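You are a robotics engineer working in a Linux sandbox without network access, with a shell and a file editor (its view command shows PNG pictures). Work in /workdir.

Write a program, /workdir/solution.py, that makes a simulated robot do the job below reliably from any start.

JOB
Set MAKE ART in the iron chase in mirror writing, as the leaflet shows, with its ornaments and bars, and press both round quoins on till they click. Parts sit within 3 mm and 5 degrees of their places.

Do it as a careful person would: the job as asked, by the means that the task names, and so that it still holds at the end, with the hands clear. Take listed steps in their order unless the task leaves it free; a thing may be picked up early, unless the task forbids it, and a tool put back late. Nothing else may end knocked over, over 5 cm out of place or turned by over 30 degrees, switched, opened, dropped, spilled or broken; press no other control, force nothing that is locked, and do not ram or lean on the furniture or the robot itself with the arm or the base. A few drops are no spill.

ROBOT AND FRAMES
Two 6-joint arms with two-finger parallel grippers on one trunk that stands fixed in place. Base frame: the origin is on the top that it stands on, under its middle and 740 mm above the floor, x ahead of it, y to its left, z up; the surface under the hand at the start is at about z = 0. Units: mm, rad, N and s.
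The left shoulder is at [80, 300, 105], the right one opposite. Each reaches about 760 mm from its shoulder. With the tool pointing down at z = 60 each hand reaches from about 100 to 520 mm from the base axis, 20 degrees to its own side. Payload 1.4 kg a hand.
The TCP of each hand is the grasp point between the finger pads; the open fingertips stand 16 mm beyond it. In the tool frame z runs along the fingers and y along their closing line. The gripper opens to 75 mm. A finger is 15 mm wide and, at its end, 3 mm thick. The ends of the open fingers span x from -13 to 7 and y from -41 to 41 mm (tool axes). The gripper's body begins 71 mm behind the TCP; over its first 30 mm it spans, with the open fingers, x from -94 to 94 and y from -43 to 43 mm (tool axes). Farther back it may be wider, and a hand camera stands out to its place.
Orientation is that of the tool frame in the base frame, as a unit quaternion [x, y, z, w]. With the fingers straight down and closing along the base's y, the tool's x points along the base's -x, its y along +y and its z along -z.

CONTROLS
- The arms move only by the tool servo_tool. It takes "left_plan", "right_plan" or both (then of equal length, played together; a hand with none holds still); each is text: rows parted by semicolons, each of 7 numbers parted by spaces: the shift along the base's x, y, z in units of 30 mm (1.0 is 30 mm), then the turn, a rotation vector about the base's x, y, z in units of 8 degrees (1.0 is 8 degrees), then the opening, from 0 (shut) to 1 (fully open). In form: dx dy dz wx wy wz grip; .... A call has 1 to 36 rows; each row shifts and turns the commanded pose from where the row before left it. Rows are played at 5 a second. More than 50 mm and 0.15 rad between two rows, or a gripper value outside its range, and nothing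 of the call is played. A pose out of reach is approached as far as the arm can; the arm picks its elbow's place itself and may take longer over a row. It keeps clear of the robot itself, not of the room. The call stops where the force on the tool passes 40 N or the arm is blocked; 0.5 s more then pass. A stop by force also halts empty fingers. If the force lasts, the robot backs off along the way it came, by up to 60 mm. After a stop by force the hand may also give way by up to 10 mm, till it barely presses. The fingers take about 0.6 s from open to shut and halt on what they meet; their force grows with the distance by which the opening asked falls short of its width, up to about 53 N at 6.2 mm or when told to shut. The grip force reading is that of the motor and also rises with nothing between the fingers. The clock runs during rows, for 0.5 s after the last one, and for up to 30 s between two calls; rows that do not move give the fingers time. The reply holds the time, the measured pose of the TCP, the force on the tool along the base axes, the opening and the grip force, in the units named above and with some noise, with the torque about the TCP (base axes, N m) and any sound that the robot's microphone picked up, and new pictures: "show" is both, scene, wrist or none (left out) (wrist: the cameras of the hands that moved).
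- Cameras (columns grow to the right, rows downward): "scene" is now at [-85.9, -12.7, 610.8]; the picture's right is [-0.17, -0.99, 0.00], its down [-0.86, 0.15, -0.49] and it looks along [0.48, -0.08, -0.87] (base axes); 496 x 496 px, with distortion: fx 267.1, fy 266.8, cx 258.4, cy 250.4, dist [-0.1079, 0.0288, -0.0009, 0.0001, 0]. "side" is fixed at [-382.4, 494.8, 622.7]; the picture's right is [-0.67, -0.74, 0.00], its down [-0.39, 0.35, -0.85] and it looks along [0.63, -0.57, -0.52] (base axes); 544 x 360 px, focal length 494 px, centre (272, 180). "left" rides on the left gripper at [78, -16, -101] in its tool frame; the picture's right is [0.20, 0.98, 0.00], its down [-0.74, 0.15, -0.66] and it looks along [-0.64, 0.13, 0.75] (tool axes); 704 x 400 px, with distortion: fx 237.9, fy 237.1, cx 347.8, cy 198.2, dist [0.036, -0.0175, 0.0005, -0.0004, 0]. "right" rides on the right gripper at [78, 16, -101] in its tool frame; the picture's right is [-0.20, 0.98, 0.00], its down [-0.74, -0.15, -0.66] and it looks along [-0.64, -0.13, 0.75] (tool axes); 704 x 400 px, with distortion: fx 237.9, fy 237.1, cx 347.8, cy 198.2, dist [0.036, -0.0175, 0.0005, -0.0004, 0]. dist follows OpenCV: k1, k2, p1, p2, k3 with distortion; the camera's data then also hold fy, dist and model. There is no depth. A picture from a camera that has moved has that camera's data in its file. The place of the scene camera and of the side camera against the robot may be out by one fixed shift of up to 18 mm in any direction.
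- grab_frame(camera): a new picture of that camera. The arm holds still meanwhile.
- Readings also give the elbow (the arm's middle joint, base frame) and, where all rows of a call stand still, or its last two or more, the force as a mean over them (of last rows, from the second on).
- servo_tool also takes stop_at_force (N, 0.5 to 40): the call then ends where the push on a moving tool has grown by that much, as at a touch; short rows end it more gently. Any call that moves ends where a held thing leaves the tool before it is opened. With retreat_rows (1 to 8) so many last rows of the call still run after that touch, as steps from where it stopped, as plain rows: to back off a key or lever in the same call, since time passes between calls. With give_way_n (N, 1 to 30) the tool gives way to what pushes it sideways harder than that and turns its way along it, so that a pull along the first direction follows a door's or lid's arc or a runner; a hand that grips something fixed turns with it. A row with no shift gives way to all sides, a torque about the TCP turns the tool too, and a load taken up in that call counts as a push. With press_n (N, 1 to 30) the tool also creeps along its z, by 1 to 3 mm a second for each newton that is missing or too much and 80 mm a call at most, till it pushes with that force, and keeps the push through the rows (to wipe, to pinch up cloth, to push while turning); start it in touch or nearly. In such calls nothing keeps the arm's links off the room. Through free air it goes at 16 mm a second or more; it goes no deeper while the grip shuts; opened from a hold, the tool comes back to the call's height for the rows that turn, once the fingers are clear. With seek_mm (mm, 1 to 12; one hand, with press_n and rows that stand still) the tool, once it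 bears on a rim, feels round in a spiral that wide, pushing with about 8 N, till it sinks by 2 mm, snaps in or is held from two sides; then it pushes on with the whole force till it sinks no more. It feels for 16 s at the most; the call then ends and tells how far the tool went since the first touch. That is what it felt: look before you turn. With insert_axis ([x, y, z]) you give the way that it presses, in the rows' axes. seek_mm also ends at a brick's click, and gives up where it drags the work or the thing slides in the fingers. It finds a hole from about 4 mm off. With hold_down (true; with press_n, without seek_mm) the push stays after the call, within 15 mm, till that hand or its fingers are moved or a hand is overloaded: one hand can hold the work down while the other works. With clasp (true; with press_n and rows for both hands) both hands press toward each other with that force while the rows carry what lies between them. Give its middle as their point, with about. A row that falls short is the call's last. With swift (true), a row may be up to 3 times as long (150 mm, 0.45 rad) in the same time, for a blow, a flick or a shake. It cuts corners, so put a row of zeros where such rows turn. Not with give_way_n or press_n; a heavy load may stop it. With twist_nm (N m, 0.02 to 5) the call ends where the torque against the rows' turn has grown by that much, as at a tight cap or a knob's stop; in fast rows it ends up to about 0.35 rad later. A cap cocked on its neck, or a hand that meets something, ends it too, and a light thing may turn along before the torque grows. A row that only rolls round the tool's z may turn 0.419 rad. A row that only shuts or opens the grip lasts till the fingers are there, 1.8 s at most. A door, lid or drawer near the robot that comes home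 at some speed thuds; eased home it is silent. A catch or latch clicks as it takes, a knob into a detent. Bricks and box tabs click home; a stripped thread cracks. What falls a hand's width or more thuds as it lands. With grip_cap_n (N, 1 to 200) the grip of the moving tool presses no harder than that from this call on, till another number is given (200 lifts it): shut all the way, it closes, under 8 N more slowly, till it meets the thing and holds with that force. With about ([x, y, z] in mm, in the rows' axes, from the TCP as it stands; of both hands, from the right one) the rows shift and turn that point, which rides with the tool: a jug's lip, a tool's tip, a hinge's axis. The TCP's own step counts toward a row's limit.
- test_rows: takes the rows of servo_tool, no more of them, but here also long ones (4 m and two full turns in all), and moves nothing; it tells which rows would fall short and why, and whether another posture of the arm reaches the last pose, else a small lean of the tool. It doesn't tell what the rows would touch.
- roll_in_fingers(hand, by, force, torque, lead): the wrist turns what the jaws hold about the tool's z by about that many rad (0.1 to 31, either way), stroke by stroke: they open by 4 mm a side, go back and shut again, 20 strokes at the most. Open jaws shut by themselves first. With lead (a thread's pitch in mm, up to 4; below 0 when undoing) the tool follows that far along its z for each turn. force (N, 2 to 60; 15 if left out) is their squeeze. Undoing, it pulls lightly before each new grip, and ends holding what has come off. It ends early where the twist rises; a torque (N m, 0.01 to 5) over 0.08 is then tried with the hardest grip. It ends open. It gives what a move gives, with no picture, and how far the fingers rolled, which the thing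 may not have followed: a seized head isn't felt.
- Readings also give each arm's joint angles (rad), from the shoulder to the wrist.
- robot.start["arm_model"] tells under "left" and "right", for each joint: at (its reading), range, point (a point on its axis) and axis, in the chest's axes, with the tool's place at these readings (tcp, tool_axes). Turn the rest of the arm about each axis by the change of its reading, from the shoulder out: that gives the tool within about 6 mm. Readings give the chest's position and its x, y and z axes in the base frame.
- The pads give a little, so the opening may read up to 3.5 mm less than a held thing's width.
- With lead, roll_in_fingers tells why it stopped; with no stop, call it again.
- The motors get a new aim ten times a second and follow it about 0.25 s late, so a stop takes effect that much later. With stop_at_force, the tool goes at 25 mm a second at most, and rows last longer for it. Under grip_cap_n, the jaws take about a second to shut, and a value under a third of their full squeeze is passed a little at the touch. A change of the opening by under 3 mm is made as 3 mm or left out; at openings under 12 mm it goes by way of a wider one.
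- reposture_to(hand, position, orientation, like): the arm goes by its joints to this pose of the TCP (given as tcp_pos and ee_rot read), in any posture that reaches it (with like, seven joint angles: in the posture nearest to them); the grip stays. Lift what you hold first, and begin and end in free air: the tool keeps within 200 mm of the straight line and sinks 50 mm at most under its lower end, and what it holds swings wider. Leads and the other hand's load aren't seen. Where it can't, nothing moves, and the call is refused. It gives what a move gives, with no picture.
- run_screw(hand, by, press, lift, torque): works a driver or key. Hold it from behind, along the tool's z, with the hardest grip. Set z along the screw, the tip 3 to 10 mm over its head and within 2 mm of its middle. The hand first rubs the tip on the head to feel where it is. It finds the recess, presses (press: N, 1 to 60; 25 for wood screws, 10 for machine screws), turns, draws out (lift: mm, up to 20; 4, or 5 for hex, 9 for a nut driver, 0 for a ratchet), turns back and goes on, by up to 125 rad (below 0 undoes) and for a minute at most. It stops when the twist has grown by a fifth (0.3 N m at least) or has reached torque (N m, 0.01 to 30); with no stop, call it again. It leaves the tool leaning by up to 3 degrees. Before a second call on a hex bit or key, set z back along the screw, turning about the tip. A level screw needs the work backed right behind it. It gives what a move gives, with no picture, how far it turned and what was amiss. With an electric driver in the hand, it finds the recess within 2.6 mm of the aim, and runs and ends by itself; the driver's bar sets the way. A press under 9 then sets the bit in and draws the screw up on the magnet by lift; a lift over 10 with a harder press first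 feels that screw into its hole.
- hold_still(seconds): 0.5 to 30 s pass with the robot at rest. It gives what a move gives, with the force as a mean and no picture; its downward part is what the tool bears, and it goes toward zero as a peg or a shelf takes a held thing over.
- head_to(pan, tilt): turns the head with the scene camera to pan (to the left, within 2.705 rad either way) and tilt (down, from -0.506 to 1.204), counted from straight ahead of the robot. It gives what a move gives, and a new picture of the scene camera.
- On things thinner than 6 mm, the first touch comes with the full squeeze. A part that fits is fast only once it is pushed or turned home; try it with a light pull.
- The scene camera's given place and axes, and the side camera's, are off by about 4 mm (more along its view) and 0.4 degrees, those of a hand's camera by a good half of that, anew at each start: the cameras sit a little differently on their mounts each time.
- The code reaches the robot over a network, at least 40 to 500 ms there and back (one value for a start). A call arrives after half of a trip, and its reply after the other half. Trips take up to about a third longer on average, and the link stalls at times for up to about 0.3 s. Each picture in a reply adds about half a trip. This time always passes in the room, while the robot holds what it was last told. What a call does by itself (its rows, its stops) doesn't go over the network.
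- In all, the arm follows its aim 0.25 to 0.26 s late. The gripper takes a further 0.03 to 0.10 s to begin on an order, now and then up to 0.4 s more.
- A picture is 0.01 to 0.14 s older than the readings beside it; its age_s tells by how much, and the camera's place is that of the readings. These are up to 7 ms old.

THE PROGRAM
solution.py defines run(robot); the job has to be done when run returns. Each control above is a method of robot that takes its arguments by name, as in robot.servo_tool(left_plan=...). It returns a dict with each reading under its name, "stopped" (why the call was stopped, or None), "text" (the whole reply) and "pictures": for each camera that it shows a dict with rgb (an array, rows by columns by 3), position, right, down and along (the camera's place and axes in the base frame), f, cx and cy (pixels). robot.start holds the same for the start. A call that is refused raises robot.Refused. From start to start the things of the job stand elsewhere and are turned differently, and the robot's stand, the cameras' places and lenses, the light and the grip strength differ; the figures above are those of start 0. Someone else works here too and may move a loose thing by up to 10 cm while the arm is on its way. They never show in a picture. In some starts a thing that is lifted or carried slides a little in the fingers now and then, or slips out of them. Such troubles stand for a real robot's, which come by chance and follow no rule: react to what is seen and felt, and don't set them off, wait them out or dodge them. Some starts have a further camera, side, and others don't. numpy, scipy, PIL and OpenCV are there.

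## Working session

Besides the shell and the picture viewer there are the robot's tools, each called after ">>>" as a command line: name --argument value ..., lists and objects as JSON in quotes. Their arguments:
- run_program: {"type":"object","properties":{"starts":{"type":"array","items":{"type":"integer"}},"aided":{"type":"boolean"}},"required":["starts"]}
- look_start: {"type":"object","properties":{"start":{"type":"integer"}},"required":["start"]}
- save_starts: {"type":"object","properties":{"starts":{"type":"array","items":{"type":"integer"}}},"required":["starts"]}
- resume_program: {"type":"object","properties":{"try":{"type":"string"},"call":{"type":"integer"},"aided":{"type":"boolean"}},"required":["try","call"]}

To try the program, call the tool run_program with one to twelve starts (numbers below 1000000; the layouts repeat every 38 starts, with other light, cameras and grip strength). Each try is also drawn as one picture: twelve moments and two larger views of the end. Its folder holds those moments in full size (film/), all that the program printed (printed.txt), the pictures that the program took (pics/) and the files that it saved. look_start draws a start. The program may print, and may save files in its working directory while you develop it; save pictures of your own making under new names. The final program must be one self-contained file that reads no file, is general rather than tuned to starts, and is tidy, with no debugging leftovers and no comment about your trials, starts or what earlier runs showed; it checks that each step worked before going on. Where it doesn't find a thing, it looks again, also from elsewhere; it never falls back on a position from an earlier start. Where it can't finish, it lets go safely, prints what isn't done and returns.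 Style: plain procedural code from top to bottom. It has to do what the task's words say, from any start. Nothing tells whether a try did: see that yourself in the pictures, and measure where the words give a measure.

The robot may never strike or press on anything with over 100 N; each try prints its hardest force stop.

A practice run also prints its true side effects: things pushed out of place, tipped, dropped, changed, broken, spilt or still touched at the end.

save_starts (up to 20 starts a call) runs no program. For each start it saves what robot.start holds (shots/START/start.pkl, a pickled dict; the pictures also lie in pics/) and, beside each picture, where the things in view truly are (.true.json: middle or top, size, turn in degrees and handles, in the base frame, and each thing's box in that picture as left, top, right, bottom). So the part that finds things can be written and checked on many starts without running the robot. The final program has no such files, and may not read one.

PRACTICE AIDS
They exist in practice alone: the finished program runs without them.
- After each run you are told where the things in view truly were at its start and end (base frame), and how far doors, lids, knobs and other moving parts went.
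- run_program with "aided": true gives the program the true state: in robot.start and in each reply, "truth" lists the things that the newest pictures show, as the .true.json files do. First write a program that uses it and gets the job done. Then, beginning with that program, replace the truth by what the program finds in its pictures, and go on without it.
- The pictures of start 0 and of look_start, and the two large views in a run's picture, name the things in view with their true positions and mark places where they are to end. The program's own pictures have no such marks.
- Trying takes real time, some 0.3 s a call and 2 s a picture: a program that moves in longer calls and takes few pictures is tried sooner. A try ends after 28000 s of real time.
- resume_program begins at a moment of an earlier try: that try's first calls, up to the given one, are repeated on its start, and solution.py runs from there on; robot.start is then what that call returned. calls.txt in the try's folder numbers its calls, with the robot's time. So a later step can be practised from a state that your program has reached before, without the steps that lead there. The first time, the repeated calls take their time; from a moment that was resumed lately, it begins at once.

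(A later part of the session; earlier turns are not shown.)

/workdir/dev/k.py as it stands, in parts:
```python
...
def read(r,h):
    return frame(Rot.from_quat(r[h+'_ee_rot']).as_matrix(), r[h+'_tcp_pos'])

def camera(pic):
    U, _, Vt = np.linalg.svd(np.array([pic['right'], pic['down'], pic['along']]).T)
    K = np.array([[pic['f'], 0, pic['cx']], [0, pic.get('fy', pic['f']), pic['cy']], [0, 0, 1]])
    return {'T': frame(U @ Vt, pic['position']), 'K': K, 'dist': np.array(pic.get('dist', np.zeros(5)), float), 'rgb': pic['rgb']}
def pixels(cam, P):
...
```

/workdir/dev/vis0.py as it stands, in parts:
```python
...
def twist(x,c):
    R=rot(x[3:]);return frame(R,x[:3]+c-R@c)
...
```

View /workdir/v/a.png

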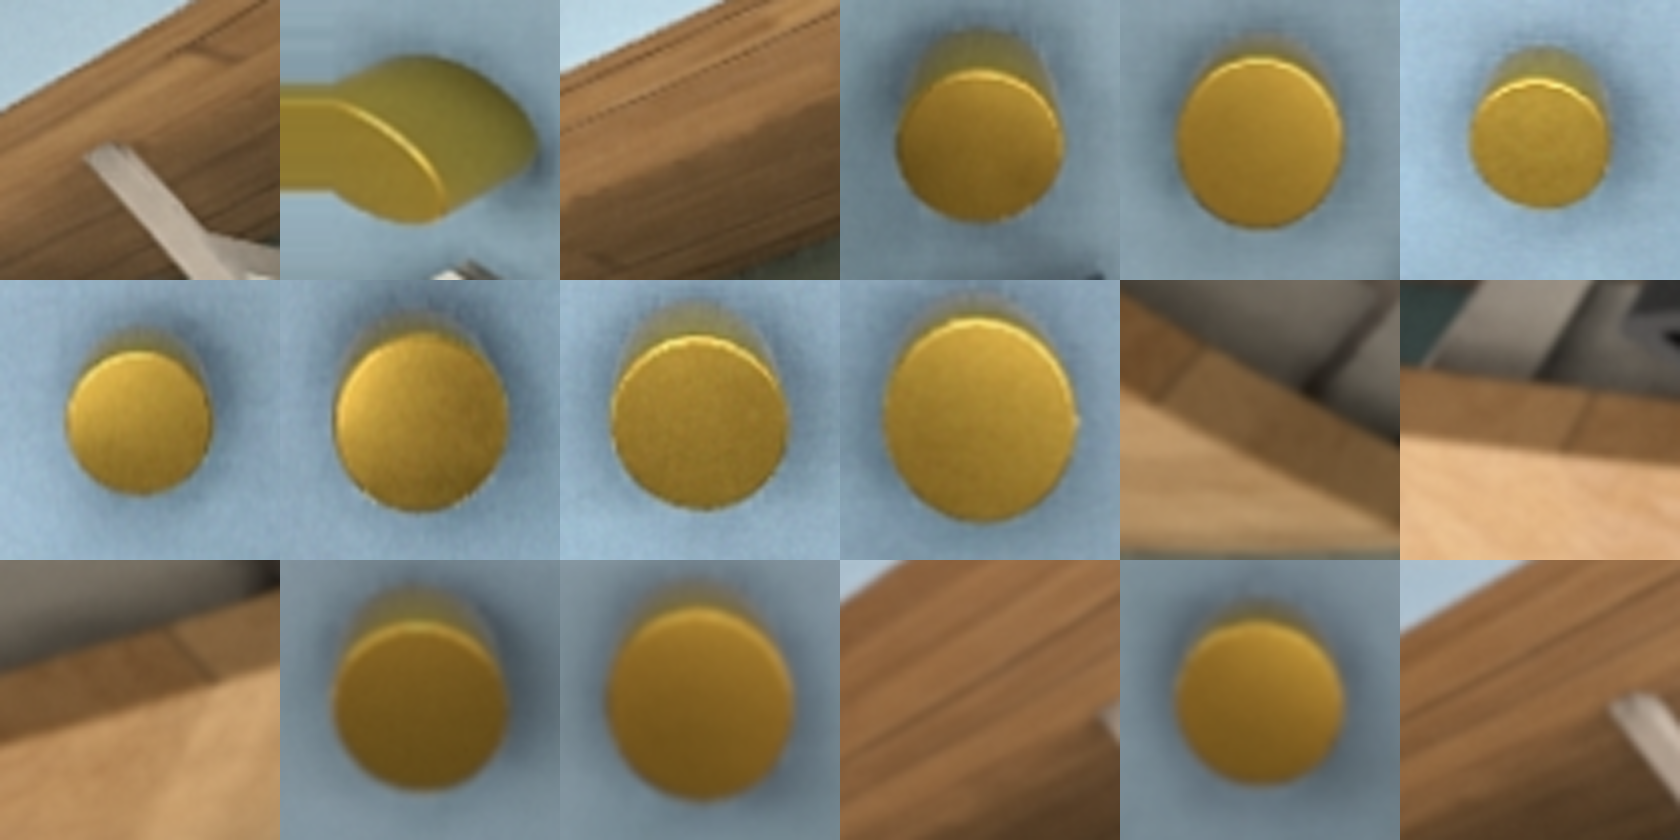

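View /workdir/start0/pics/000_side.png

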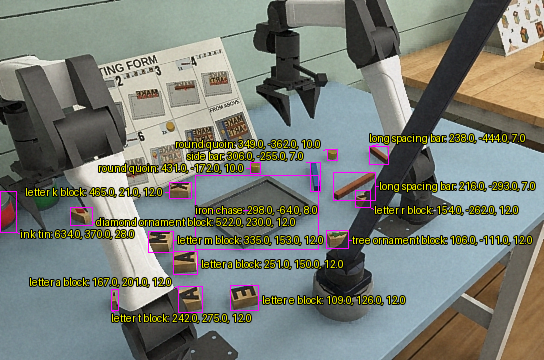

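```bash
mkdir -p /workdir/src && cd /workdir && cat > src/10_head.py <<'E'
"""Sets the printing form MAKE ART in the iron chase and locks it with the two quoins.

Units are mm, rad and N. Poses are 4 x 4 matrices. The frame of the chase and of each part has its
origin in the middle of its underside, x along the lines of type and y up the letters.
"""
from types import SimpleNamespace as Record

import cv2
import numpy as np
from scipy.ndimage import gaussian_filter1d, maximum_filter1d
from scipy.spatial.transform import Rotation

# ---------------------------------------------------------------- the form, as the leaflet shows it

OUTER, INNER, WALL_TOP, FLOOR = (102.5, 83.8), (88.5, 69.8), 15., 3.
PINS, PIN_TOP = ((-75.5, 14.2), (20.5, -56.8)), 17.
BLOCK_TOP, GLYPH_TOP = 21., 23.2
SIZE = {'M': (40, 42, BLOCK_TOP), 'A': (34, 42, BLOCK_TOP), 'K': (33, 42, BLOCK_TOP), 'E': (28, 42, BLOCK_TOP),
        'R': (32, 42, BLOCK_TOP), 'T': (30, 42, BLOCK_TOP), 'diamond': (20, 42, BLOCK_TOP),
        'tree': (20, 42, BLOCK_TOP), 'long bar': (136, 14, 14), 'side bar': (110, 14, 14), 'quoin': (26, 26, 19)}
HALF_TURN_ALIKE = ('diamond', 'long bar', 'side bar')
GLYPHS = {
    'M': [[(-18, 18.6), (-18, -18.4), (-11.1, -18.4), (-10.7, 6.7), (-3.4, -12.8), (3.4, -12.8), (10.7, 6.7),
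           (11.1, -18.4), (18, -18.4), (18, 18.6), (7.3, 18.6), (0, -2.5), (-7.3, 18.6)]],
    'A': [[(-3.8, 18.5), (-14.9, -18.3), (-7.3, -18.3), (-5.1, -11), (5.1, -11), (7.3, -18.3), (14.9, -18.3),
           (3.8, 18.5)], [(0, 5.4), (3, -4.4), (-3, -4.4)]],
    'K': [[(14.3, 18.4), (7.3, 18.4), (7.2, .8), (-5.4, 18.4), (-13.6, 18.4), (-3.5, 3.7), (-14.2, -18.3),
           (-6, -18.3), (1.8, -2.9), (7.3, -4.2), (7.3, -18.3), (14.3, -18.3)]],
    'E': [[(11.9, 18.3), (-11.9, 18.3), (-11.9, 11.5), (4.9, 11.5), (4.9, 3.2), (-8.2, 3.2), (-8.2, -3.2),
           (4.9, -3.2), (4.9, -11.5), (-11.9, -11.5), (-11.9, -18.3), (11.9, -18.3)]],
    'R': [[(13.8, 18.5), (-1.7, 18.5), (-7.9, 16.9), (-12, 12.8), (-13.7, 7.6), (-12.1, 1.9), (-6.3, -3.3),
           (-14, -18.5), (-5.8, -18.5), (1.7, -3.7), (6.7, -3.8), (6.7, -18.5), (13.8, -18.5)],
          [(-6.2, 10), (-2.2, 12), (6.7, 11.9), (6.7, 2.8), (-3.3, 2.9), (-6.3, 5.8)]],
    'T': [[(-12.9, 18.4), (-12.9, 11.2), (-3.6, 11.2), (-3.6, -18.5), (3.6, -18.5), (3.6, 11.2), (12.9, 11.2),
           (12.9, 18.4)]],
    'diamond': [[(0, 15), (-8, 0), (0, -15), (8, 0)]],
    'tree': [[(0, 18.8), (-5.6, 2), (-2.6, 1.4), (-7.8, -11.4), (-2, -11.7), (-1.9, -19), (1.9, -19), (2, -11.7),
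              (7.8, -11.4), (2.6, 1.4), (5.6, 2)]]}
# Kind, x, y and turn of each place in the chase, in the leaflet's order.
PLACES = (('M', 68.5, 48.8, 0), ('A', 31.5, 48.8, 0), ('K', -2, 48.8, 0), ('E', -32.5, 48.8, 0),
          ('long bar', 20.5, 20.8, 0),
          ('diamond', 78.5, -7.2, 0), ('A', 51.5, -7.2, 0), ('R', 18.5, -7.2, 0), ('T', -12.5, -7.2, 0),
          ('tree', -37.5, -7.2, 0),
          ('long bar', 20.5, -35.2, 0), ('side bar', -54.5, 14.8, np.pi / 2),
          ('quoin', *PINS[0], 0), ('quoin', *PINS[1], 0))

# ---------------------------------------------------------------- the robot

HANDS = ('left', 'right')
BASE = {'left': np.array([60., 300., 105.]), 'right': np.array([60., -300., 105.])}
JOINT_AT = np.array([[0, 0, 0], [20, 0, 0], [20, 0, 264], [265, 0, 324], [265, 0, 250], [265, 0, 250]], float)
JOINT_AXIS = np.array([[0, 0, 1], [0, 1, 0], [0, 1, 0], [0, 1, 0], [1, 0, 0], [0, 0, 1]], float)
JOINT_LOW = np.array([-2.55, -1.50, -1.17, -3.05, -1.48, -2.05])
JOINT_HIGH = np.array([2.55, 2.0, 1.45, -0.04, 1.48, 2.05])
FRICTION = np.array([.0045, .012, .009, .007, .0065, .007])  # how far a joint trails its command
BACKLASH = np.array([.003, .0015, 0, 0, 0, 0])               # how far a link trails its motor
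DOWN = np.diag([-1., 1., -1.])
# Outline of a finger as its camera sees it: tool x, distance from its gripping face, tool z.
FINGER = np.array([[-47.2, 2.1, -33], [-10.7, -.1, 8], [-1.8, .2, 16], [5.2, 1.4, 16], [6.3, 2.5, 16],
                   [6.5, 7.5, -12.5], [6.7, 21.4, -46]])
MOUNT = {'left': ((-.599, -.4884, 1.3038), (78, -16, -101)), 'right': ((-.5152, -.6325, 1.6896), (78, 16, -101))}


class GiveUp(Exception):
    """The job can't be carried on."""


E
cat > src/20_geom.py <<'E'
# ---------------------------------------------------------------- geometry

def rot(vector):
    return cv2.Rodrigues(np.asarray(vector, float))[0]


def turn_of(R):
    return Rotation.from_matrix(R).as_rotvec()


def frame(R=np.eye(3), p=(0, 0, 0)):
    T = np.eye(4)
    T[:3, :3], T[:3, 3] = R, p
    return T


def shift(x, y, z):
    return frame(p=(x, y, z))


def flat(x, y, yaw, z=0.):
    return frame(rot([0, 0, yaw]), (x, y, z))


def inv(T):
    return frame(T[:3, :3].T, -T[:3, :3].T @ T[:3, 3])


def apply(T, points):
    return np.asarray(points, float) @ T[:3, :3].T + T[:3, 3]


def nudged(T, twist):
    return T @ frame(rot(twist[3:]), twist[:3])


def twist_between(A, B):
    D = inv(A) @ B
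    return np.r_[D[:3, 3], turn_of(D[:3, :3])]


def yaw_of(T):
    return np.arctan2(T[1, 0] - T[0, 1], T[0, 0] + T[1, 1])


def levelled(T, z=0.):
    return flat(T[0, 3], T[1, 3], yaw_of(T), z)


def wrap(angle, period=2 * np.pi):
    return (angle + period / 2) % period - period / 2


def tool(p, yaw, lean=0., side=0.):
    """A tool pose with the fingers down; lean swings them away from the camera, side along their closing line."""
    return frame(rot([0, 0, yaw]) @ rot([0, -lean, 0]) @ rot([side, 0, 0]) @ DOWN, p)


def chain(hand, q):
    """The tool pose at joint angles q, with a point on each joint's axis and that axis."""
    G, points, axes = frame(p=BASE[hand]), [], []
    for at, axis, angle in zip(JOINT_AT, JOINT_AXIS, q):
        points.append(apply(G, at))
        axes.append(G[:3, :3] @ axis)
        R = rot(axis * angle)
        G = G @ frame(R, at - R @ at)
    return G @ frame(DOWN, (221, 0, 83.7)), np.array(points), np.array(axes)


def fk(hand, q):
    return chain(hand, q)[0]


def ik(hand, T):
    """Joint angles for one tool pose or a stack of them."""
    wrist = T[..., :3, :3] @ np.array([-44, 0, -166.3]) + T[..., :3, 3] - BASE[hand]
    yaw = np.arctan2(wrist[..., 1], wrist[..., 0])
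    R, c, s = T[..., :3, :3] @ DOWN, np.cos(yaw)[..., None], np.sin(yaw)[..., None]
    ahead, across = c * R[..., 0, :] + s * R[..., 1, :], c * R[..., 1, :] - s * R[..., 0, :]
    side = -np.arcsin(np.clip(across[..., 2], -1, 1))
    pitch = np.arctan2(ahead[..., 2], R[..., 2, 2])
    roll = np.arctan2(across[..., 0], across[..., 1])
    r = np.hypot(wrist[..., 0], wrist[..., 1]) - 20 + 74 * np.sin(pitch)
    z = wrist[..., 2] + 74 * np.cos(pitch)
    upper, fore = 264., np.hypot(245, 60)
    bend = np.arccos(np.clip((r * r + z * z - upper ** 2 - fore ** 2) / (2 * upper * fore), -1, 1))
    shoulder = np.arctan2(r, z) - np.arctan2(fore * np.sin(bend), upper + fore * np.cos(bend))
    elbow = bend - np.arctan2(245, 60)
    return np.stack([yaw, shoulder, elbow, pitch - shoulder - elbow, side, roll], -1)


def joint_room(q):
    return np.minimum(q - JOINT_LOW, JOINT_HIGH - q).min(-1)


def box(pose, low, high):
    return inv(pose), np.array(low, float), np.array(high, float)


def part_box(kind, pose):
    x, y, z = SIZE[kind]
    return box(pose, (-x / 2, -y / 2, 0), (x / 2, y / 2, z))


def chase_boxes(pose):
    (ox, oy), (ix, iy) = OUTER, INNER
    return [box(pose, (-ox, iy, 0), (ox, oy, WALL_TOP)), box(pose, (-ox, -oy, 0), (ox, -iy, WALL_TOP)),
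            box(pose, (ix, -oy, 0), (ox, oy, WALL_TOP)), box(pose, (-ox, -oy, 0), (-ix, oy, WALL_TOP)),
            box(pose, (-ox, -oy, 0), (ox, oy, FLOOR))]


def hidden(eye, points, boxes):
    """Which points have one of the boxes between them and the eye."""
    out = np.zeros(len(points), bool)
    for into, low, high in boxes:
        start = apply(into, eye)
        way = apply(into, points) - start
        way[np.abs(way) < 1e-9] = 1e-9
        a, b = (low + .15 - start) / way, (high - .15 - start) / way
        enter, leave = np.minimum(a, b).max(1), np.maximum(a, b).min(1)
        out |= (enter < leave) & (enter < .999) & (leave > 0)
    return out


E
cat > src/30_edges.py <<'E'
# ---------------------------------------------------------------- fitting a thing's edges to a picture

def view_of(picture):
    U, _, Vt = np.linalg.svd(np.array([picture['right'], picture['down'], picture['along']]).T)
    K = np.array([[picture['f'], 0, picture['cx']], [0, picture.get('fy', picture['f']), picture['cy']], [0, 0, 1]])
    rgb = picture['rgb'].astype(np.float32)
    return Record(pose=frame(U @ Vt, picture['position']), K=K, rgb=rgb, free=np.ones(rgb.shape[:2], np.uint8),
                  dist=np.array(picture.get('dist', np.zeros(5)), float))


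def pixels(view, points):
    """Pixel places of points given in the camera's frame."""
    depth = np.maximum(points[..., 2], 1e-3)
    x, y = points[..., 0] / depth, points[..., 1] / depth
    k1, k2, p1, p2, k3 = view.dist
    r = np.minimum(x * x + y * y, 3.6)
    k = 1 + r * (k1 + r * (k2 + r * k3))
    u, v = x * k + 2 * p1 * x * y + p2 * (r + 2 * x * x), y * k + 2 * p2 * x * y + p1 * (r + 2 * y * y)
    return np.clip(np.stack([view.K[0, 0] * u + view.K[0, 2], view.K[1, 1] * v + view.K[1, 2]], -1), -9999, 9999)


def sample(image, uv, how=cv2.INTER_LINEAR):
    uv = uv.astype(np.float32)
    return cv2.remap(image, uv[..., 0], uv[..., 1], how, borderValue=0)


def line(a, b, step, trim=1.5):
    """Rows of point and direction along an edge."""
    a, b = np.array(a, float), np.array(b, float)
    length = np.linalg.norm(b - a)
    count = max(1, int(round((length - 2 * trim) / step)))
    places = trim + (length - 2 * trim) * (np.arange(count) + .5) / count
    return np.c_[a + places[:, None] * (b - a) / length, np.tile((b - a) / length, (count, 1))]


def corners(x, y, z):
    return [(x, y, z), (-x, y, z), (-x, -y, z), (x, -y, z)]


def outline(points, step):
    return np.vstack([line(a, b, step) for a, b in zip(points, points[1:] + points[:1])
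                      if np.linalg.norm(np.subtract(a, b)) > 3.5])


def circle(x, y, z, radius, count):
    a = np.arange(count) * 2 * np.pi / count
    return np.c_[x + radius * np.cos(a), y + radius * np.sin(a), 0 * a + z, -np.sin(a), np.cos(a), 0 * a]


def glyph_mask(kind):
    """The glyph on a grid of 0.2 mm that spans 60 mm."""
    return cv2.fillPoly(np.zeros((301, 301), np.uint8),
                        [np.rint((np.array(p) + 30) * 5).astype(np.int32) for p in GLYPHS[kind]], 1)


def edges_of(kind, eye):
    """The edges of a thing that an eye sees, both in the thing's frame."""
    if kind == 'chase':
        edges = np.vstack([outline(corners(*OUTER, WALL_TOP), 3), outline(corners(*OUTER, 0), 12),
                           outline(corners(*INNER, WALL_TOP), 3), outline(corners(*INNER, FLOOR), 4)])
        return edges[~hidden(eye, edges[:, :3], chase_boxes(np.eye(4)))]
    x, y, z = np.array(SIZE[kind]) * (.5, .5, 1)
    if kind == 'quoin':
        toward, spread = np.arctan2(eye[1], eye[0]), np.arccos(min(1., x / np.hypot(*eye[:2])))
        top, foot = circle(0, 0, z - .3, x - .15, 48), circle(0, 0, 0, x, 16)
        flanks = [line((x * np.cos(a), x * np.sin(a), 5), (x * np.cos(a), x * np.sin(a), z), 1.5)
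                  for a in (toward - spread, toward + spread)]
        return np.vstack([top, foot[foot[:, :2] @ eye[:2] > x * x]] + flanks)
    step = 2 if kind in GLYPHS else 2.5
    top, foot = corners(x, y, z), corners(x, y, 0)
    edges = np.vstack([outline(top, step), outline(foot, step)] + [line(a, b, step) for a, b in zip(top, foot)])
    edges = edges[~hidden(eye, edges[:, :3], [part_box(kind, np.eye(4))])]
    if kind not in GLYPHS:
        return edges
    glyph = np.vstack([outline([(*p, GLYPH_TOP) for p in shape], step) for shape in GLYPHS[kind]])
    glyph[(eye[0] - glyph[:, 0]) * glyph[:, 4] > (eye[1] - glyph[:, 1]) * glyph[:, 3], 2] = z
    outward = np.r_[np.full(len(edges), -1.2), np.full(len(glyph), 1.2)][:, None]
    edges, mask = np.vstack([edges, glyph]), glyph_mask(kind)
    beside = edges[:, :2] + outward * np.c_[edges[:, 4], -edges[:, 3]]
    covered = np.zeros(len(edges), bool)
    for height in np.linspace(z, GLYPH_TOP, 3):
        on_ray = beside + (eye[:2] - beside) * np.maximum(height - edges[:, 2:3], 0) / (eye[2] - edges[:, 2:3])
        cell = np.clip(np.rint((on_ray + 30) * 5).astype(int), 0, 300)
        covered |= (mask[cell[:, 1], cell[:, 0]] > 0) & (edges[:, 2] > z - .1)
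    return edges[~covered]


def finger_edges(opening):
    edges = []
    for side in (-1, 1):
        p = FINGER * (1, side, 1) + (0, side * opening / 2, 0)
        edges += [line(p[0], p[1], 1, 2), line(p[1], p[2], 1, .8), line(p[3], p[4], 1, .8),
                  line(p[4], p[5], 1.5, 2), line(p[5], p[6], 1.5, 2)]
    return np.vstack(edges)


def mask_gripper(view, mount, opening):
    """Marks the gripper's own pixels as not free."""
    hulls = [np.array([(x, y, z) for x, z in ((11, -58), (-60, -58), (11, -150), (-60, -150)) for y in (-45, 45)])]
    for side in (-1, 1):
        tip = np.vstack([FINGER[1:6], [(6.5, 0, -12.5), (-29, 0, -12.5), (-29, 5, -12.5)]])
        root = np.array([(6.5, 0, -12.5), (6.5, 7.5, -12.5), (-29, 0, -12.5), (8, 26, -52), (8, 26, -75),
                         (8, 0, -75), (-70, 0, -58), (-60, 26, -75)])
        hulls += [p * (1, side, 1) + (0, side * opening / 2, 0) for p in (tip, root)]
    for hull in hulls:
        uv = np.rint(pixels(view, apply(inv(mount), hull))).astype(np.int32)
        cv2.fillConvexPoly(view.free, cv2.convexHull(uv), 0)
    view.free = cv2.erode(view.free, np.ones((5, 5), np.uint8))


def probe_edges(view, pose, edges, reach):
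    """For each edge point: how a twist of the pose moves it across its edge, and the contrast along that way."""
    points = edges[:, :3]
    uv = pixels(view, apply(pose, points))
    tangent = pixels(view, apply(pose, points + edges[:, 3:])) - uv
    tangent /= np.linalg.norm(tangent, axis=1, keepdims=True) + 1e-9
    normal = tangent[:, ::-1] * (1, -1)
    steps = np.diag([1e-2] * 3 + [1e-4] * 3)
    slopes = np.stack([((pixels(view, apply(nudged(pose, s), points)) - uv) * normal).sum(1) / s.sum()
                       for s in steps], 1)
    across = np.arange(-reach - 3, reach + 3.01, .5)
    grid = uv[:, None] + across[None, :, None] * normal[:, None]
    colours = np.mean([sample(view.rgb, grid + s * tangent[:, None], cv2.INTER_CUBIC)
                       for s in (-1.5, -.5, .5, 1.5)], 0)
    inside = ((grid > 4) & (grid < np.array(view.free.shape[::-1]) - 5)).all(2)
    free = (sample(view.free, grid, cv2.INTER_NEAREST) > 0) & inside & (apply(pose, points)[:, 2:] > 20)
    change = 2 * np.linalg.norm(gaussian_filter1d(colours, 1.6, axis=1, order=1), axis=2)
    contrast = free * change / (np.linalg.norm(gaussian_filter1d(colours, 3, axis=1), axis=2) + 40)
    return slopes, across[6:-6], contrast[:, 6:-6], free[:, 6:-6]


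def fit_edges(view, guess, doubt, visible):
    """Fits a pose in the camera's frame. doubt is the covariance of the guess; visible(pose) gives the edges."""
    scales = np.linalg.cholesky(doubt + 1e-12 * np.eye(6))
    u, random = np.zeros(6), np.random.default_rng(0)
    failed = Record(pose=guess, twist=np.zeros(6), doubt=doubt, share=0., count=0)
    for spread in (1, .4, .15):
        pose = nudged(guess, scales @ u)
        edges = visible(pose)
        if len(edges) < 8:
            return failed
        slopes, _, _, free = probe_edges(view, pose, edges, 4)
        if free.any(1).sum() < 8:
            return failed
        reach = 3 * spread * np.percentile(np.linalg.norm(slopes @ scales, axis=1)[free.any(1)], 80)
        if reach < 2:
            break
        reach = int(np.clip(reach, 4, 70))
        slopes, across, contrast, free = probe_edges(view, pose, edges, reach)
        used = free.any(1)
        A, contrast, free = slopes[used] @ scales, contrast[used], free[used]
        peaks = np.clip((contrast * (contrast >= maximum_filter1d(contrast, 5, axis=1)) - .008) / .04, 0, 1)
        mean, cov = np.zeros(6), np.eye(6) * spread ** 2
        for _ in range(9):
            tries = np.vstack([mean, random.multivariate_normal(mean, cov, 2000)])
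            blur = max(2., .4 * np.sqrt(np.median(((A @ cov) * A).sum(1))))
            reward = np.where(free, np.minimum(gaussian_filter1d(peaks, blur, axis=1) * blur * 2.507, 1), .3)
            cell = np.clip(np.rint((tries @ A.T + reach) * 2).astype(int), 0, len(across) - 1)
            score = reward[np.arange(len(A)), cell].sum(1) - .5 * ((tries + u) ** 2).sum(1)
            best = tries[np.argsort(-score)[:50]]
            mean, cov = best[:16].mean(0), 1.3 * np.cov(best.T) + 1e-8 * np.eye(6)
        u = u + mean
    for reach, noise in ((4, 1.5), (3, 1.), (2, .6), (2, .4)):
        pose = nudged(guess, scales @ u)
        edges = visible(pose)
        if len(edges) < 8:
            return failed
        slopes, across, contrast, free = probe_edges(view, pose, edges, reach)
        A, middle = slopes @ scales, contrast[:, 1:-1]
        is_peak = (middle > contrast[:, :-2]) & (middle >= contrast[:, 2:]) & free[:, :-2] & free[:, 2:]
        merit = is_peak * np.minimum(middle, .08) * np.exp(-(across[1:-1] / reach) ** 2)
        k, i = merit.argmax(1) + 1, np.arange(len(A))
        before, peak, after = contrast[i, k - 1], contrast[i, k], contrast[i, k + 1]
        found = across[k] + np.clip(.25 * (before - after) / np.minimum(before - 2 * peak + after, -1e-9), -1, 1)
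        trust, step = np.clip((peak - .008) / .04, 0, 1) * (merit.max(1) > 0), np.zeros(6)
        for _ in range(5):
            weight = trust / (1 + ((found - A @ step) / noise) ** 2) ** 2
            information = (A.T * weight) @ A + np.eye(6)
            step = np.linalg.solve(information, (A.T * weight) @ found - u)
        u = u + step
    count = int(((np.abs(found - A @ step) < 1) & (trust > .1)).sum())
    return Record(pose=nudged(guess, scales @ u), twist=scales @ u, count=count,
                  doubt=scales @ np.linalg.inv(information) @ scales.T,
                  share=count / max(1, free[:, len(across) // 2].sum()))


def fit_thing(view, kind, guess, doubt, covers=()):
    """Fits a thing's pose in the base frame; covers are boxes in the frame of the guess that may hide it."""
    to_camera = inv(view.pose) @ guess

    def visible(pose):
        edges = edges_of(kind, inv(pose)[:3, 3])
        if kind == 'chase':
            return edges[~hidden(inv(pose)[:3, 3], edges[:, :3], covers)]
        return edges[~hidden(inv(to_camera)[:3, 3], apply(inv(to_camera) @ pose, edges[:, :3]), covers)]

    fit = fit_edges(view, to_camera, doubt, visible)
    fit.pose = view.pose @ fit.pose
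    return fit


def spread_of(*sigmas):
    return np.diag(np.square(sigmas))


E
cat > dev/b6.py <<'E'
import pickle,time,glob
exec(''.join(open(f).read() for f in sorted(glob.glob('src/[123]0*.py'))))
ims=[]
L=pickle.load(open('runs/005_start2/log.pkl','rb'))
for t,a,r in L:
    if t=='finger' and a[2] in (1,.4,0):
        h=a[0];v=view_of(r['pictures'][h]);g=r[h+'_opening'];X=frame(rot(MOUNT[h][0]),MOUNT[h][1])
        t0=time.time();f=fit_edges(v,inv(X),spread_of(2.5,2,2.5,.002,.002,.002),lambda p:finger_edges(g));print(h,g,f.twist.round(3),f.share,time.time()-t0)
        mask_gripper(v,inv(f.pose),g);im=v.rgb[:,:,::-1].copy();im[v.free==0]+=(0,0,70);ims.append(im)
cv2.imwrite('v/a.png',np.vstack([np.hstack([ims[i],ims[i+4]]) for i in range(3)]))
E
python3 dev/b6.py
```

```text
left 75.0 [ 1.678e+00  4.320e-01 -1.038e+00  1.000e-03  0.000e+00 -1.000e-03] 0.9851485148514851 0.1184999942779541
left 30.0 [ 1.658e+00  4.190e-01 -9.580e-01  1.000e-03  0.000e+00 -0.000e+00] 0.9554455445544554 0.1123344898223877
left 0.0 [-0.794  1.039 -0.145  0.    -0.    -0.   ] 0.36633663366336633 0.11433029174804688
left 74.9 [ 1.629e+00  4.490e-01 -9.310e-01  1.000e-03  0.000e+00 -1.000e-03] 0.995049504950495 0.11964130401611328
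right 75.0 [0.564 0.019 0.04  0.    0.    0.   ] 1.0 0.12041020393371582
right 30.0 [ 0.595  0.094 -0.134  0.    -0.     0.001] 0.9702970297029703 0.10963559150695801
right 0.0 [ 1.189 -4.788 -0.589 -0.    -0.     0.   ] 0.3910891089108911 0.09456443786621094
right 75.0 [0.562 0.014 0.054 0.    0.    0.   ] 1.0 0.09937024116516113[ WARN:0@1.266] global loadsave.cpp:1063 imwrite_ Unsupported depth image for selected encoder is fallbacked to CV_8U.
```

View /workdir/v/a.png

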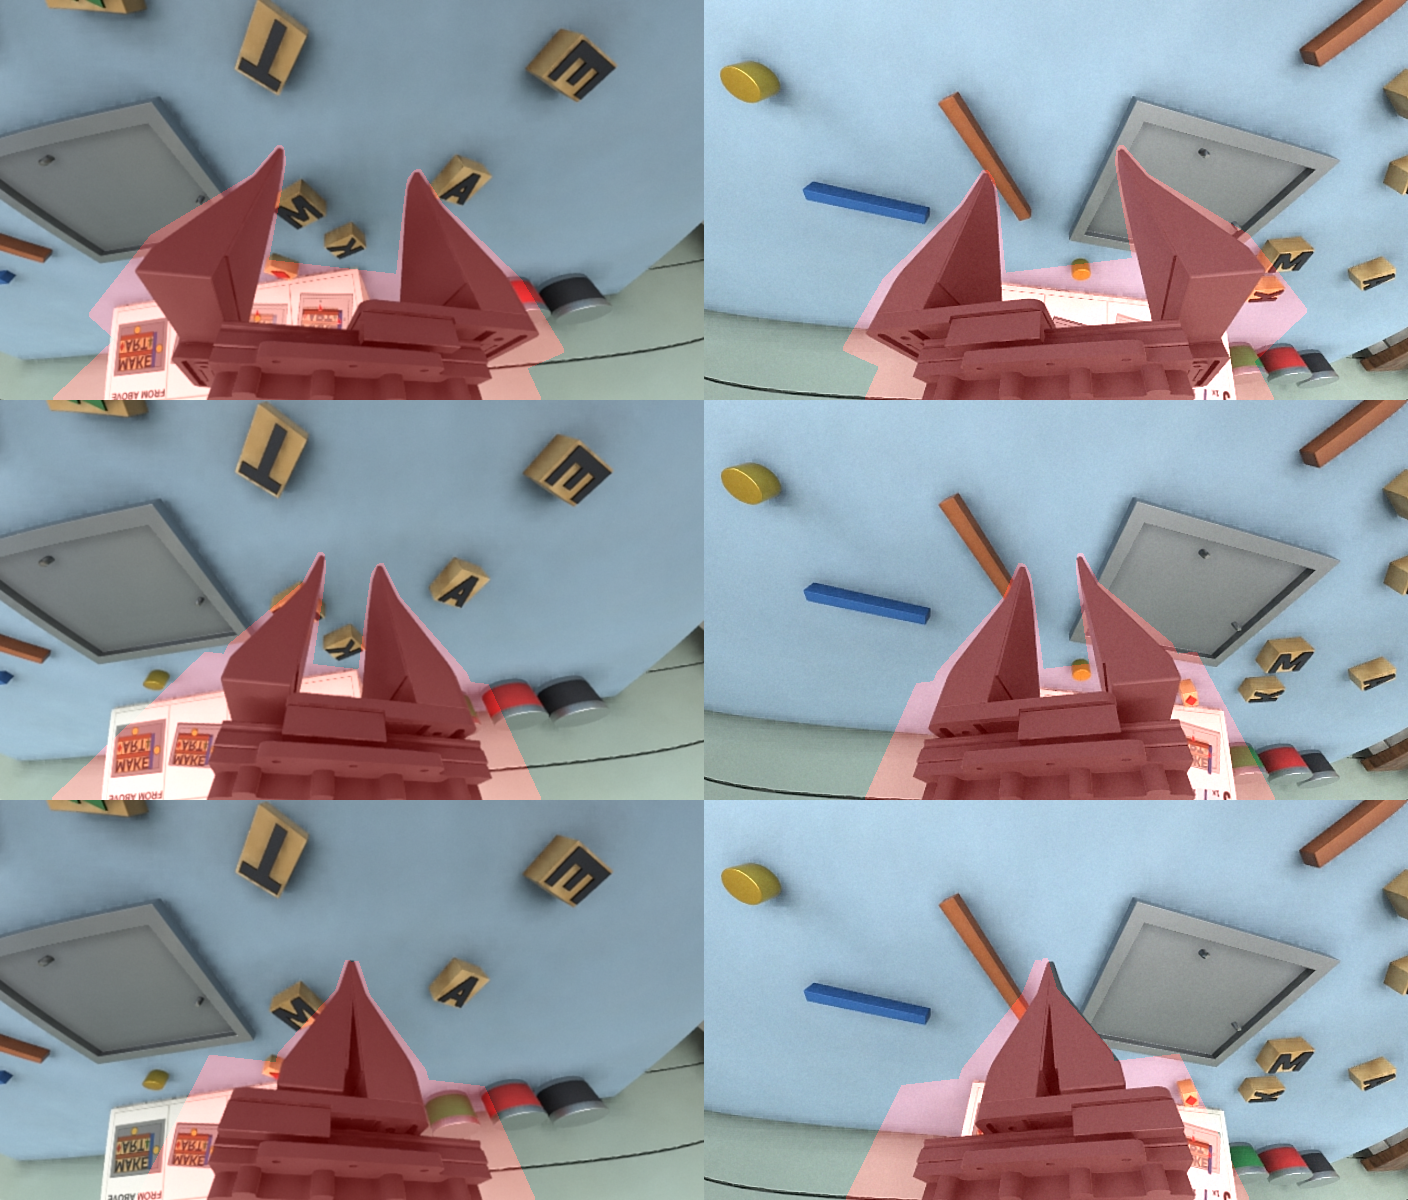

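```bash
cd /workdir && cat > src/40_room.py <<'E'
# ---------------------------------------------------------------- room for the hand

def finger_points(opening):
    """Points all over both fingers, in the tool's frame."""
    points = []
    for height in (0, 2, 4, 7, 10, 13, 16, 19, 23, 28, 36, 46, 58, 70):
        thick = np.interp(height, (0, 28.5, 62, 70), (3, 7.5, 21.4, 26))
        back = np.interp(height, (0, 8, 49, 75), (-2, -11, -47, -70))
        for x in np.linspace(back, 6.5, int(min((6.5 - back) / 4, 6)) + 2):
            points += [(x, side * (opening / 2 + depth), 16 - height) for side in (-1, 1) for depth in (0, thick)]
    return np.array(points)


def hand_balls(hand, opening):
    """The hand and wrist as rows of centre and radius, in the tool's frame."""
    fingers = finger_points(opening)
    body = [(x, y, -87, 20) for x in (-74, -52, -30, -8) for y in (-44, -22, 0, 22, 44)]
    body += [(-44, 0, z, 42) for z in (-130, -165, -200, -240)]
    body += [(*MOUNT[hand][1], 18), (50, MOUNT[hand][1][1], -110, 14), (20, MOUNT[hand][1][1], -115, 14)]
    return np.vstack([np.c_[fingers, np.zeros(len(fingers))], body])


def part_balls(kind, pose):
    """Points on a part's lower and upper rim, as balls without radius."""
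    x, y, z = np.array(SIZE[kind]) * (.5, .5, 1)
    rims = [circle(0, 0, h, x, 16) if kind == 'quoin' else outline(corners(x, y, h), 4) for h in (0, z)]
    points = np.vstack([rim[:, :3] for rim in rims] + ([] if kind == 'quoin' else [corners(x, y, 0)]))
    return np.c_[apply(pose, points), np.zeros(len(points))]


def clearance(poses, balls, boxes):
    """The least distance between the boxes and the balls, carried to each of the poses."""
    points = np.vstack([apply(T, balls[:, :3]) for T in poses])
    radii = np.tile(balls[:, 3], len(poses))
    least = np.inf
    for into, low, high in boxes:
        local = apply(into, points)
        beyond = np.maximum(low - local, local - high)
        distance = np.linalg.norm(np.maximum(beyond, 0), axis=1) + np.minimum(beyond.max(1), 0)
        least = min(least, (distance - radii).min())
    return least


def lowest(pose, balls):
    return (apply(pose, balls[:, :3])[:, 2] - balls[:, 3]).min()


def robot_boxes():
    """The mast of the head and the feet of the arms."""
    boxes = [box(flat(0, 0, yaw), (-52, -52, 0), (52, 22, 60)) for yaw in np.arange(8) * np.pi / 4]
    boxes.append(box(frame(rot([0, -.28, 0]), (0, 0, 40)), (-32, -32, 0), (32, 32, 600)))
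    for hand in HANDS:
        foot = shift(*BASE[hand][:2], 0)
        boxes += [box(foot, (-52, -52, 0), (52, 52, 150)), box(foot, (-42, -105, 0), (42, 105, 22))]
    return boxes


def pose_of(job, part):
    return part.pose if part.seat is None else job.chase @ part.seat


def obstacles(job, near=None, without=None):
    """Boxes for all that the hand must not meet; with near, small things far from that point are left out."""
    boxes = job.furniture + robot_boxes() + chase_boxes(job.chase)[:4]
    boxes += [box(job.chase, (x - 3, y - 3, 0), (x + 3, y + 3, PIN_TOP)) for x, y in PINS]
    for part in job.parts:
        if part is without or part.held:
            continue
        pose = pose_of(job, part)
        if near is None or np.linalg.norm(pose[:2, 3] - near[:2]) < 220:
            into, low, high = part_box(part.kind, pose)
            boxes.append((into, low, high + (0, 0, 1.5 if part.kind in GLYPHS else 0)))
    return boxes


def reachable(job, arm, poses, margin=.04):
    return joint_room(ik(arm.hand, np.array(poses)) - job.belief[arm.slots]) > margin


def raised(pose, by):
    return shift(0, 0, by) @ pose


E
cat > src/50_move.py <<'E'
# ---------------------------------------------------------------- moving an arm

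def read_joints(hand, reply):
    return ik(hand, frame(Rotation.from_quat(reply[hand + '_ee_rot']).as_matrix(), reply[hand + '_tcp_pos']))


def new_arm(hand, reply):
    """q is the joints' reading and aim their command. slack tells where each joint lies in its band of
    friction, from -1 to 1; play is what the links lag behind the reading."""
    q, first = read_joints(hand, reply), 6 * HANDS.index(hand)
    return Record(hand=hand, slots=slice(first, first + 6), q=q, aim=q.copy(), slack=np.zeros(6), play=np.zeros(6),
                  mount=frame(rot(MOUNT[hand][0]), MOUNT[hand][1]), opening=reply[hand + '_opening'],
                  asked=reply[hand + '_opening'], load=None, parked=False)


def true_joints(job, arm):
    return arm.q + job.belief[arm.slots] + arm.play


def tool_pose(job, arm):
    return fk(arm.hand, true_joints(job, arm))


def take_reading(arm, reply, commanded=0.):
    q = read_joints(arm.hand, reply)
    moved = q - arm.q
    arm.slack = np.where(np.abs(moved) > (.001, .001, .0015, .003, .003, .003), np.sign(moved),
                         np.clip(arm.slack + (commanded - moved) / FRICTION, -1, 1))
    arm.play = np.clip(arm.play - moved, -BACKLASH, BACKLASH)
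    arm.q, arm.opening = q, reply[arm.hand + '_opening']


def send(job, arm, commands, still=2, **options):
    """Plays one row for each of the joint commands, then rows that stand still."""
    commands = list(commands) + [commands[-1] if len(commands) else arm.aim] * still
    while commands:
        batch, commands = commands[:36], commands[36:]
        poses = [fk(arm.hand, q) for q in [arm.aim] + batch]
        rows = [np.r_[(b[:3, 3] - a[:3, 3]) / 30, np.degrees(turn_of(b[:3, :3] @ a[:3, :3].T)) / 8, arm.asked / 75]
                for a, b in zip(poses, poses[1:])]
        plan = '; '.join(' '.join('%.5f' % value for value in row) for row in rows)
        reply = job.robot.servo_tool(**{arm.hand + '_plan': plan}, **options)
        take_reading(arm, reply, batch[-1] - arm.aim)
        arm.aim, arm.parked = batch[-1], False
        trace('send', job, arm, reply)  #D
        if reply['stopped']:
            arm.aim, arm.slack = arm.q.copy(), np.zeros(6)
            break
    return reply


def follow(job, arm, path, touching=False):
    """Takes the arm through true joint angles, with commands that make up for friction and backlash."""
    here, slack, play = true_joints(job, arm), arm.slack, arm.play
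    command, commands = arm.aim, []
    for q in path:
        moving = np.abs(q - here) > (.0006, .0006, .001, .002, .002, .003)
        way = np.sign(q - here)
        new_slack, new_play = np.where(moving, way, slack), np.where(moving, -way * BACKLASH, play)
        command = command + .85 * FRICTION * (new_slack - slack) + .85 * (play - new_play)
        if not commands:
            commands.append(command)
        command = command + (q - here) * moving
        commands.append(command)
        here, slack, play = np.where(moving, q, here), new_slack, new_play
    reply = send(job, arm, commands)
    if not touching:
        arm.aim = arm.q + np.clip(arm.aim - arm.q, -3 * FRICTION, 3 * FRICTION)
    return reply


def glide(job, arm, goal, step=8., touching=False):
    """Moves the tool in a straight line, by so many mm a row."""
    start = tool_pose(job, arm)
    way, turn = goal[:3, 3] - start[:3, 3], turn_of(goal[:3, :3] @ start[:3, :3].T)
    count = int(max(np.linalg.norm(way) / step, np.linalg.norm(turn) / .06)) + 1
    poses = [frame(rot(turn * k / count) @ start[:3, :3], start[:3, 3] + way * k / count) for k in range(1, count + 1)]
    return follow(job, arm, ik(arm.hand, np.array(poses)), touching)


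def miss(job, arm, goal):
    """How far the fingertips are from a pose, in mm; a turn counts as it shows 50 mm away."""
    off = twist_between(goal @ shift(0, 0, 10), tool_pose(job, arm) @ shift(0, 0, 10))
    return max(np.linalg.norm(off[:3]), 50 * np.linalg.norm(off[3:]))


def settle(job, arm, goal, within=.8, tries=4):
    """Moves the tool to a pose in free air and corrects it by the readings. Tells whether it got there."""
    for _ in range(tries):
        if miss(job, arm, goal) < within:
            break
        glide(job, arm, goal)
    trace('settle', job, arm, miss(job, arm, goal), within)  #D
    return miss(job, arm, goal) < within + 1.5


def set_opening(job, arm, opening):
    arm.asked = float(np.clip(opening, 0, 75))
    return send(job, arm, [], still=4)


def balls_of(arm):
    balls = hand_balls(arm.hand, max(arm.opening, arm.asked))
    return balls if arm.load is None else np.vstack([balls, part_balls(arm.load.kind, arm.load.in_hand)])


def swing(hand, start, goal, balls):
    """Poses from start to goal, even in the joints and in the height of the hand's lowest point."""
    q0, q1 = ik(hand, start), ik(hand, goal)
    coarse = [fk(hand, q) for q in np.linspace(q0, q1, 7)]
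    need = max(max(np.linalg.norm(d[:3]) / 30, np.linalg.norm(d[3:]) / .115)
               for d in map(twist_between, coarse, coarse[1:]))
    count = int(6 * need) + 1
    heights = np.linspace(lowest(start, balls), lowest(goal, balls), count + 1)
    poses = [fk(hand, q) for q in np.linspace(q0, q1, count + 1)]
    return [raised(T, height - lowest(T, balls)) for T, height in zip(poses, heights)][1:]


def drawn_in(hand, pose, balls, radius, height):
    """The pose pulled toward the arm's foot, with the hand's lowest point at a height."""
    wrist = apply(pose, (-44, 0, -166.3)) - BASE[hand]
    inward = wrist[:2] * min(0, radius / np.linalg.norm(wrist[:2]) - 1)
    return shift(*inward, height - lowest(pose, balls)) @ pose


def travel(job, arm, goal):
    """Moves the hand over the things on the table and round the tall ones. Tells whether it got there."""
    start, balls, boxes = tool_pose(job, arm), balls_of(arm), obstacles(job)
    need = min(8., clearance([start], balls, boxes) - 1, clearance([goal], balls, boxes) - 1)
    routes = [[]] + [[drawn_in(arm.hand, T, balls, radius, height) for T in ends]
                     for height in (45, 80, 130) for radius in (600, 380, 320, 260, 200)
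                     for ends in ([start], [goal], [start, goal])]
    best, path = -np.inf, None
    for route in routes:
        stops = [start] + route + [goal]
        poses = [T for a, b in zip(stops, stops[1:]) for T in swing(arm.hand, a, b, balls)]
        if reachable(job, arm, poses, -.01).all():
            room = clearance(poses, balls, boxes)
            if room > best:
                best, path = room, poses
            if room >= need:
                break
    trace('travel', job, arm, best, need, route)  #D
    if path is None or best < need - 6:
        return False
    joints = [true_joints(job, arm)] + list(ik(arm.hand, np.array(path)))
    eased = [q for a, b, first, last in zip(joints, joints[1:], [1] + [0] * len(path), [0] * (len(path) - 1) + [1])
             for q in ([(a + b) / 2, b] if first or last or far_apart(arm.hand, a, b) else [b])]
    return not follow(job, arm, eased)['stopped'] and miss(job, arm, goal) < 15


def far_apart(hand, a, b):
    step = twist_between(fk(hand, a), fk(hand, b))
    return np.linalg.norm(step[:3]) > 34 or np.linalg.norm(step[3:]) > .12


def rise(job, arm, height=40.):
    """Lifts the hand straight up till its lowest point is at that height, as far as the arm reaches."""
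    pose = tool_pose(job, arm)
    lift = height - lowest(pose, balls_of(arm))
    while lift > 2 and not reachable(job, arm, [raised(pose, lift)], 0)[0]:
        lift -= 2
    if lift > 2:
        glide(job, arm, raised(pose, lift), 10)


def park(job, arm):
    """Folds an arm away to its own side."""
    if arm.parked:
        return
    rise(job, arm)
    side, balls = np.sign(BASE[arm.hand][1]), balls_of(arm)
    for yaw in side * np.array([.6, .9, .3, 1.2, 0]):
        goal = tool(BASE[arm.hand] + rot([0, 0, yaw]) @ (160, 0, 45), yaw)
        if clearance([goal], balls, obstacles(job)) > 20 and travel(job, arm, goal):
            arm.parked = True
            return
    raise GiveUp('the %s arm finds no way to its resting place' % arm.hand)


def use(job, hand):
    """The arm to work with, once the other one is out of the way."""
    park(job, job.arms[HANDS[1 - HANDS.index(hand)]])
    return job.arms[hand]


E
cat > src/60_look.py <<'E'
# ---------------------------------------------------------------- looking, and learning the arms' errors from it
# job.belief holds the offsets of both arms' joints, the error of the scene camera's pose, and x, y and turn of
# the chase; job.doubt is its covariance. Each look at the chase improves both.

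SCENE, CHASE = slice(12, 18), slice(18, 21)
FIRST_DOUBT = np.r_[[.04, .015, .015, .04, .04, .04] * 2, [8, 8, 8, .006, .006, .006], [15, 15, .08]]
SLOP = spread_of(.6, .6, .6, .004, .004, .003)


def camera_pose(view, belief):
    if view.arm is None:
        return frame(rot(belief[SCENE][3:]) @ view.told[:3, :3], view.told[:3, 3] + belief[SCENE][:3])
    return fk(view.arm.hand, view.joints + belief[view.arm.slots]) @ view.arm.mount


def look(job, arm):
    reply = job.robot.grab_frame(camera=arm.hand)
    take_reading(arm, reply)
    view = view_of(reply['pictures'][arm.hand])
    view.arm, view.joints = arm, arm.q + arm.play
    view.pose = camera_pose(view, job.belief)
    mask_gripper(view, arm.mount, arm.opening + (0 if arm.load is None else 2))
    trace('look', job, arm, view, reply)  #D
    return view


def scene_view(job, reply):
    view = view_of(reply['pictures']['scene'])
    view.arm, view.told = None, view.pose
    view.pose = camera_pose(view, job.belief)
    trace('look', job, None, view, reply)  #D
    return view


def find_mount(job, arm):
    """Measures where the hand's camera sits, from the fingers in its picture."""
    for opening in (75, 55, 65):
        set_opening(job, arm, opening)
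        view = view_of(job.robot.grab_frame(camera=arm.hand)['pictures'][arm.hand])
        edges = finger_edges(arm.opening)
        fit = fit_edges(view, inv(arm.mount), spread_of(2.5, 2, 2.5, .002, .002, .002), lambda pose: edges)
        if fit.share > .7:
            arm.mount = inv(fit.pose)
            return
    raise GiveUp('the %s camera does not show its fingers' % arm.hand)


def belief_slopes(job, view, pose_for):
    """How the pose of a thing, as this camera sees it, changes with the belief."""
    seen = inv(camera_pose(view, job.belief)) @ pose_for(job.belief)
    steps = np.diag(FIRST_DOUBT * 1e-3)
    return np.stack([twist_between(seen, inv(camera_pose(view, job.belief + s)) @ pose_for(job.belief + s)) / s.sum()
                     for s in steps], 1)


def covers_for(job, view, pose, without=None):
    """The parts that may hide a thing at that pose, as boxes in its frame."""
    covers = []
    for part in job.parts:
        if part is not without and (not part.held or view.arm is not None and part is view.arm.load):
            at = view.pose @ inv(view.arm.mount) @ part.in_hand if part.held else pose_of(job, part)
            if np.linalg.norm(at[:2, 3] - pose[:2, 3]) < 200:
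                into, low, high = part_box(part.kind, inv(pose) @ at)
                covers.append((into, low - (.3, .3, 0), high + (.3, .3, 1.5)))
    return covers


def see_chase(job, view):
    """Measures the chase in a picture and learns from it. Tells whether it was there."""
    slopes = belief_slopes(job, view, lambda belief: flat(*belief[CHASE]))
    doubt = slopes @ job.doubt @ slopes.T + SLOP
    guess = flat(*job.belief[CHASE])
    fit = fit_thing(view, 'chase', guess, doubt, covers_for(job, view, job.chase))
    trace('fit', job, view, 'chase', fit, doubt)  #D
    if fit.share < .5 or fit.count < 35:
        return False
    gain = job.doubt @ slopes.T @ np.linalg.inv(doubt)
    job.belief = job.belief + gain @ fit.twist
    job.doubt = job.doubt - gain @ (doubt - fit.doubt) @ gain.T
    seen = inv(view.pose) @ fit.pose
    view.pose = camera_pose(view, job.belief)
    job.chase = view.pose @ seen
    return True


def chase_may_have_moved(job, by):
    job.doubt[CHASE, CHASE] += spread_of(by, by, by / 120)


def see_loose(job, view, part, within):
    """Measures a part that lies on the table. Tells whether it was there."""
    slopes = belief_slopes(job, view, lambda belief: part.pose)
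    doubt = slopes @ job.doubt @ slopes.T + spread_of(within, within, 1.2, .006, .006, within / 30)
    covers = covers_for(job, view, part.pose, part) + chase_boxes(inv(part.pose) @ job.chase)
    fit = fit_thing(view, part.kind, part.pose, doubt, covers)
    trace('fit', job, view, part.kind, fit, doubt)  #D
    if fit.share < .55 or fit.count < 20:
        return False
    part.pose = fit.pose
    return True


def see_seated(job, view, part, within):
    """Measures a part that lies in the chase, which was measured in the same picture."""
    guess = job.chase @ part.seat
    covers = covers_for(job, view, guess, part) + chase_boxes(inv(part.seat))[:4]
    doubt = spread_of(within, within, .25, .003, .003, within / max(SIZE[part.kind]) * 1.2)
    fit = fit_thing(view, part.kind, guess, doubt, covers)
    trace('fit', job, view, part.kind, fit, doubt)  #D
    if fit.share < .5 or fit.count < 15:
        return False
    part.seat = levelled(inv(job.chase) @ fit.pose, FLOOR)
    return True


def see_held(job, view, part):
    """Measures how a part sits between the fingers."""
    hand = view.pose @ inv(view.arm.mount)
    to_part = np.kron(np.eye(2), part.in_hand[:3, :3].T)
    for doubt in (spread_of(1.5, .4, 1.5, .01, .03, .01), spread_of(5, .4, 5, .01, .15, .01)):
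        fit = fit_thing(view, part.kind, hand @ part.in_hand, to_part @ doubt @ to_part.T)
        trace('fit', job, view, part.kind, fit, doubt)  #D
        if fit.share > .55 and fit.count >= 15:
            part.in_hand = inv(hand) @ fit.pose
            return True
    return False


def look_pose(job, arm, point, height=80., turn=0., ahead=15.):
    """A pose from which the hand's camera sees a point well, or None. turn is counted from straight outward."""
    outward = np.arctan2(*(point[:2] - BASE[arm.hand][:2])[::-1])
    options = sorted((abs(back + ahead) / 60 + 2 * abs(lean) + abs(other) + abs(up) / 50, back, lean, other, up)
                     for back in np.arange(-ahead - 40, 260, 20) for lean in (0, .2, .4) for up in (0, 50)
                     for other in (0, -.5, .5, -1, 1, -1.5, 1.5))
    poses = []
    for _, back, lean, other, up in options:
        yaw = outward + turn + other
        poses.append(tool((point[0] - back * np.cos(yaw), point[1] - back * np.sin(yaw), height + up), yaw, lean))
    balls, boxes = hand_balls(arm.hand, 75), obstacles(job, point)
    for pose, fits in zip(poses, reachable(job, arm, poses, .06)):
        if fits and clearance([pose], balls, boxes) > 12:
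            return pose
    return None


def look_at(job, arm, point, **how):
    """Takes the hand to where it sees a point, and looks. Gives None if it can't get there."""
    rise(job, arm)
    pose = look_pose(job, arm, point, **how)
    return look(job, arm) if pose is not None and travel(job, arm, pose) else None


def calibrate(job, arm):
    """Looks at the chase from several sides, which shows the offsets of the arm's joints."""
    good = 0
    for x, y, height, turn in ((0, 0, 150, 0), (0, 0, 90, 1.1), (0, 0, 90, -1.1), (-60, 0, 70, 0), (0, 60, 120, .5),
                               (0, -60, 70, -.5), (40, 0, 130, 0), (-40, 40, 160, -.8), (-40, -40, 160, .8)):
        view = look_at(job, arm, job.chase[:3, 3] + (x, y, 0), height=height, turn=turn, ahead=30)
        good += view is not None and see_chase(job, view)
        if good == 5:
            return
    if good < 2:
        raise GiveUp('the %s camera does not find the chase' % arm.hand)


E
```

```text
(no output)
```

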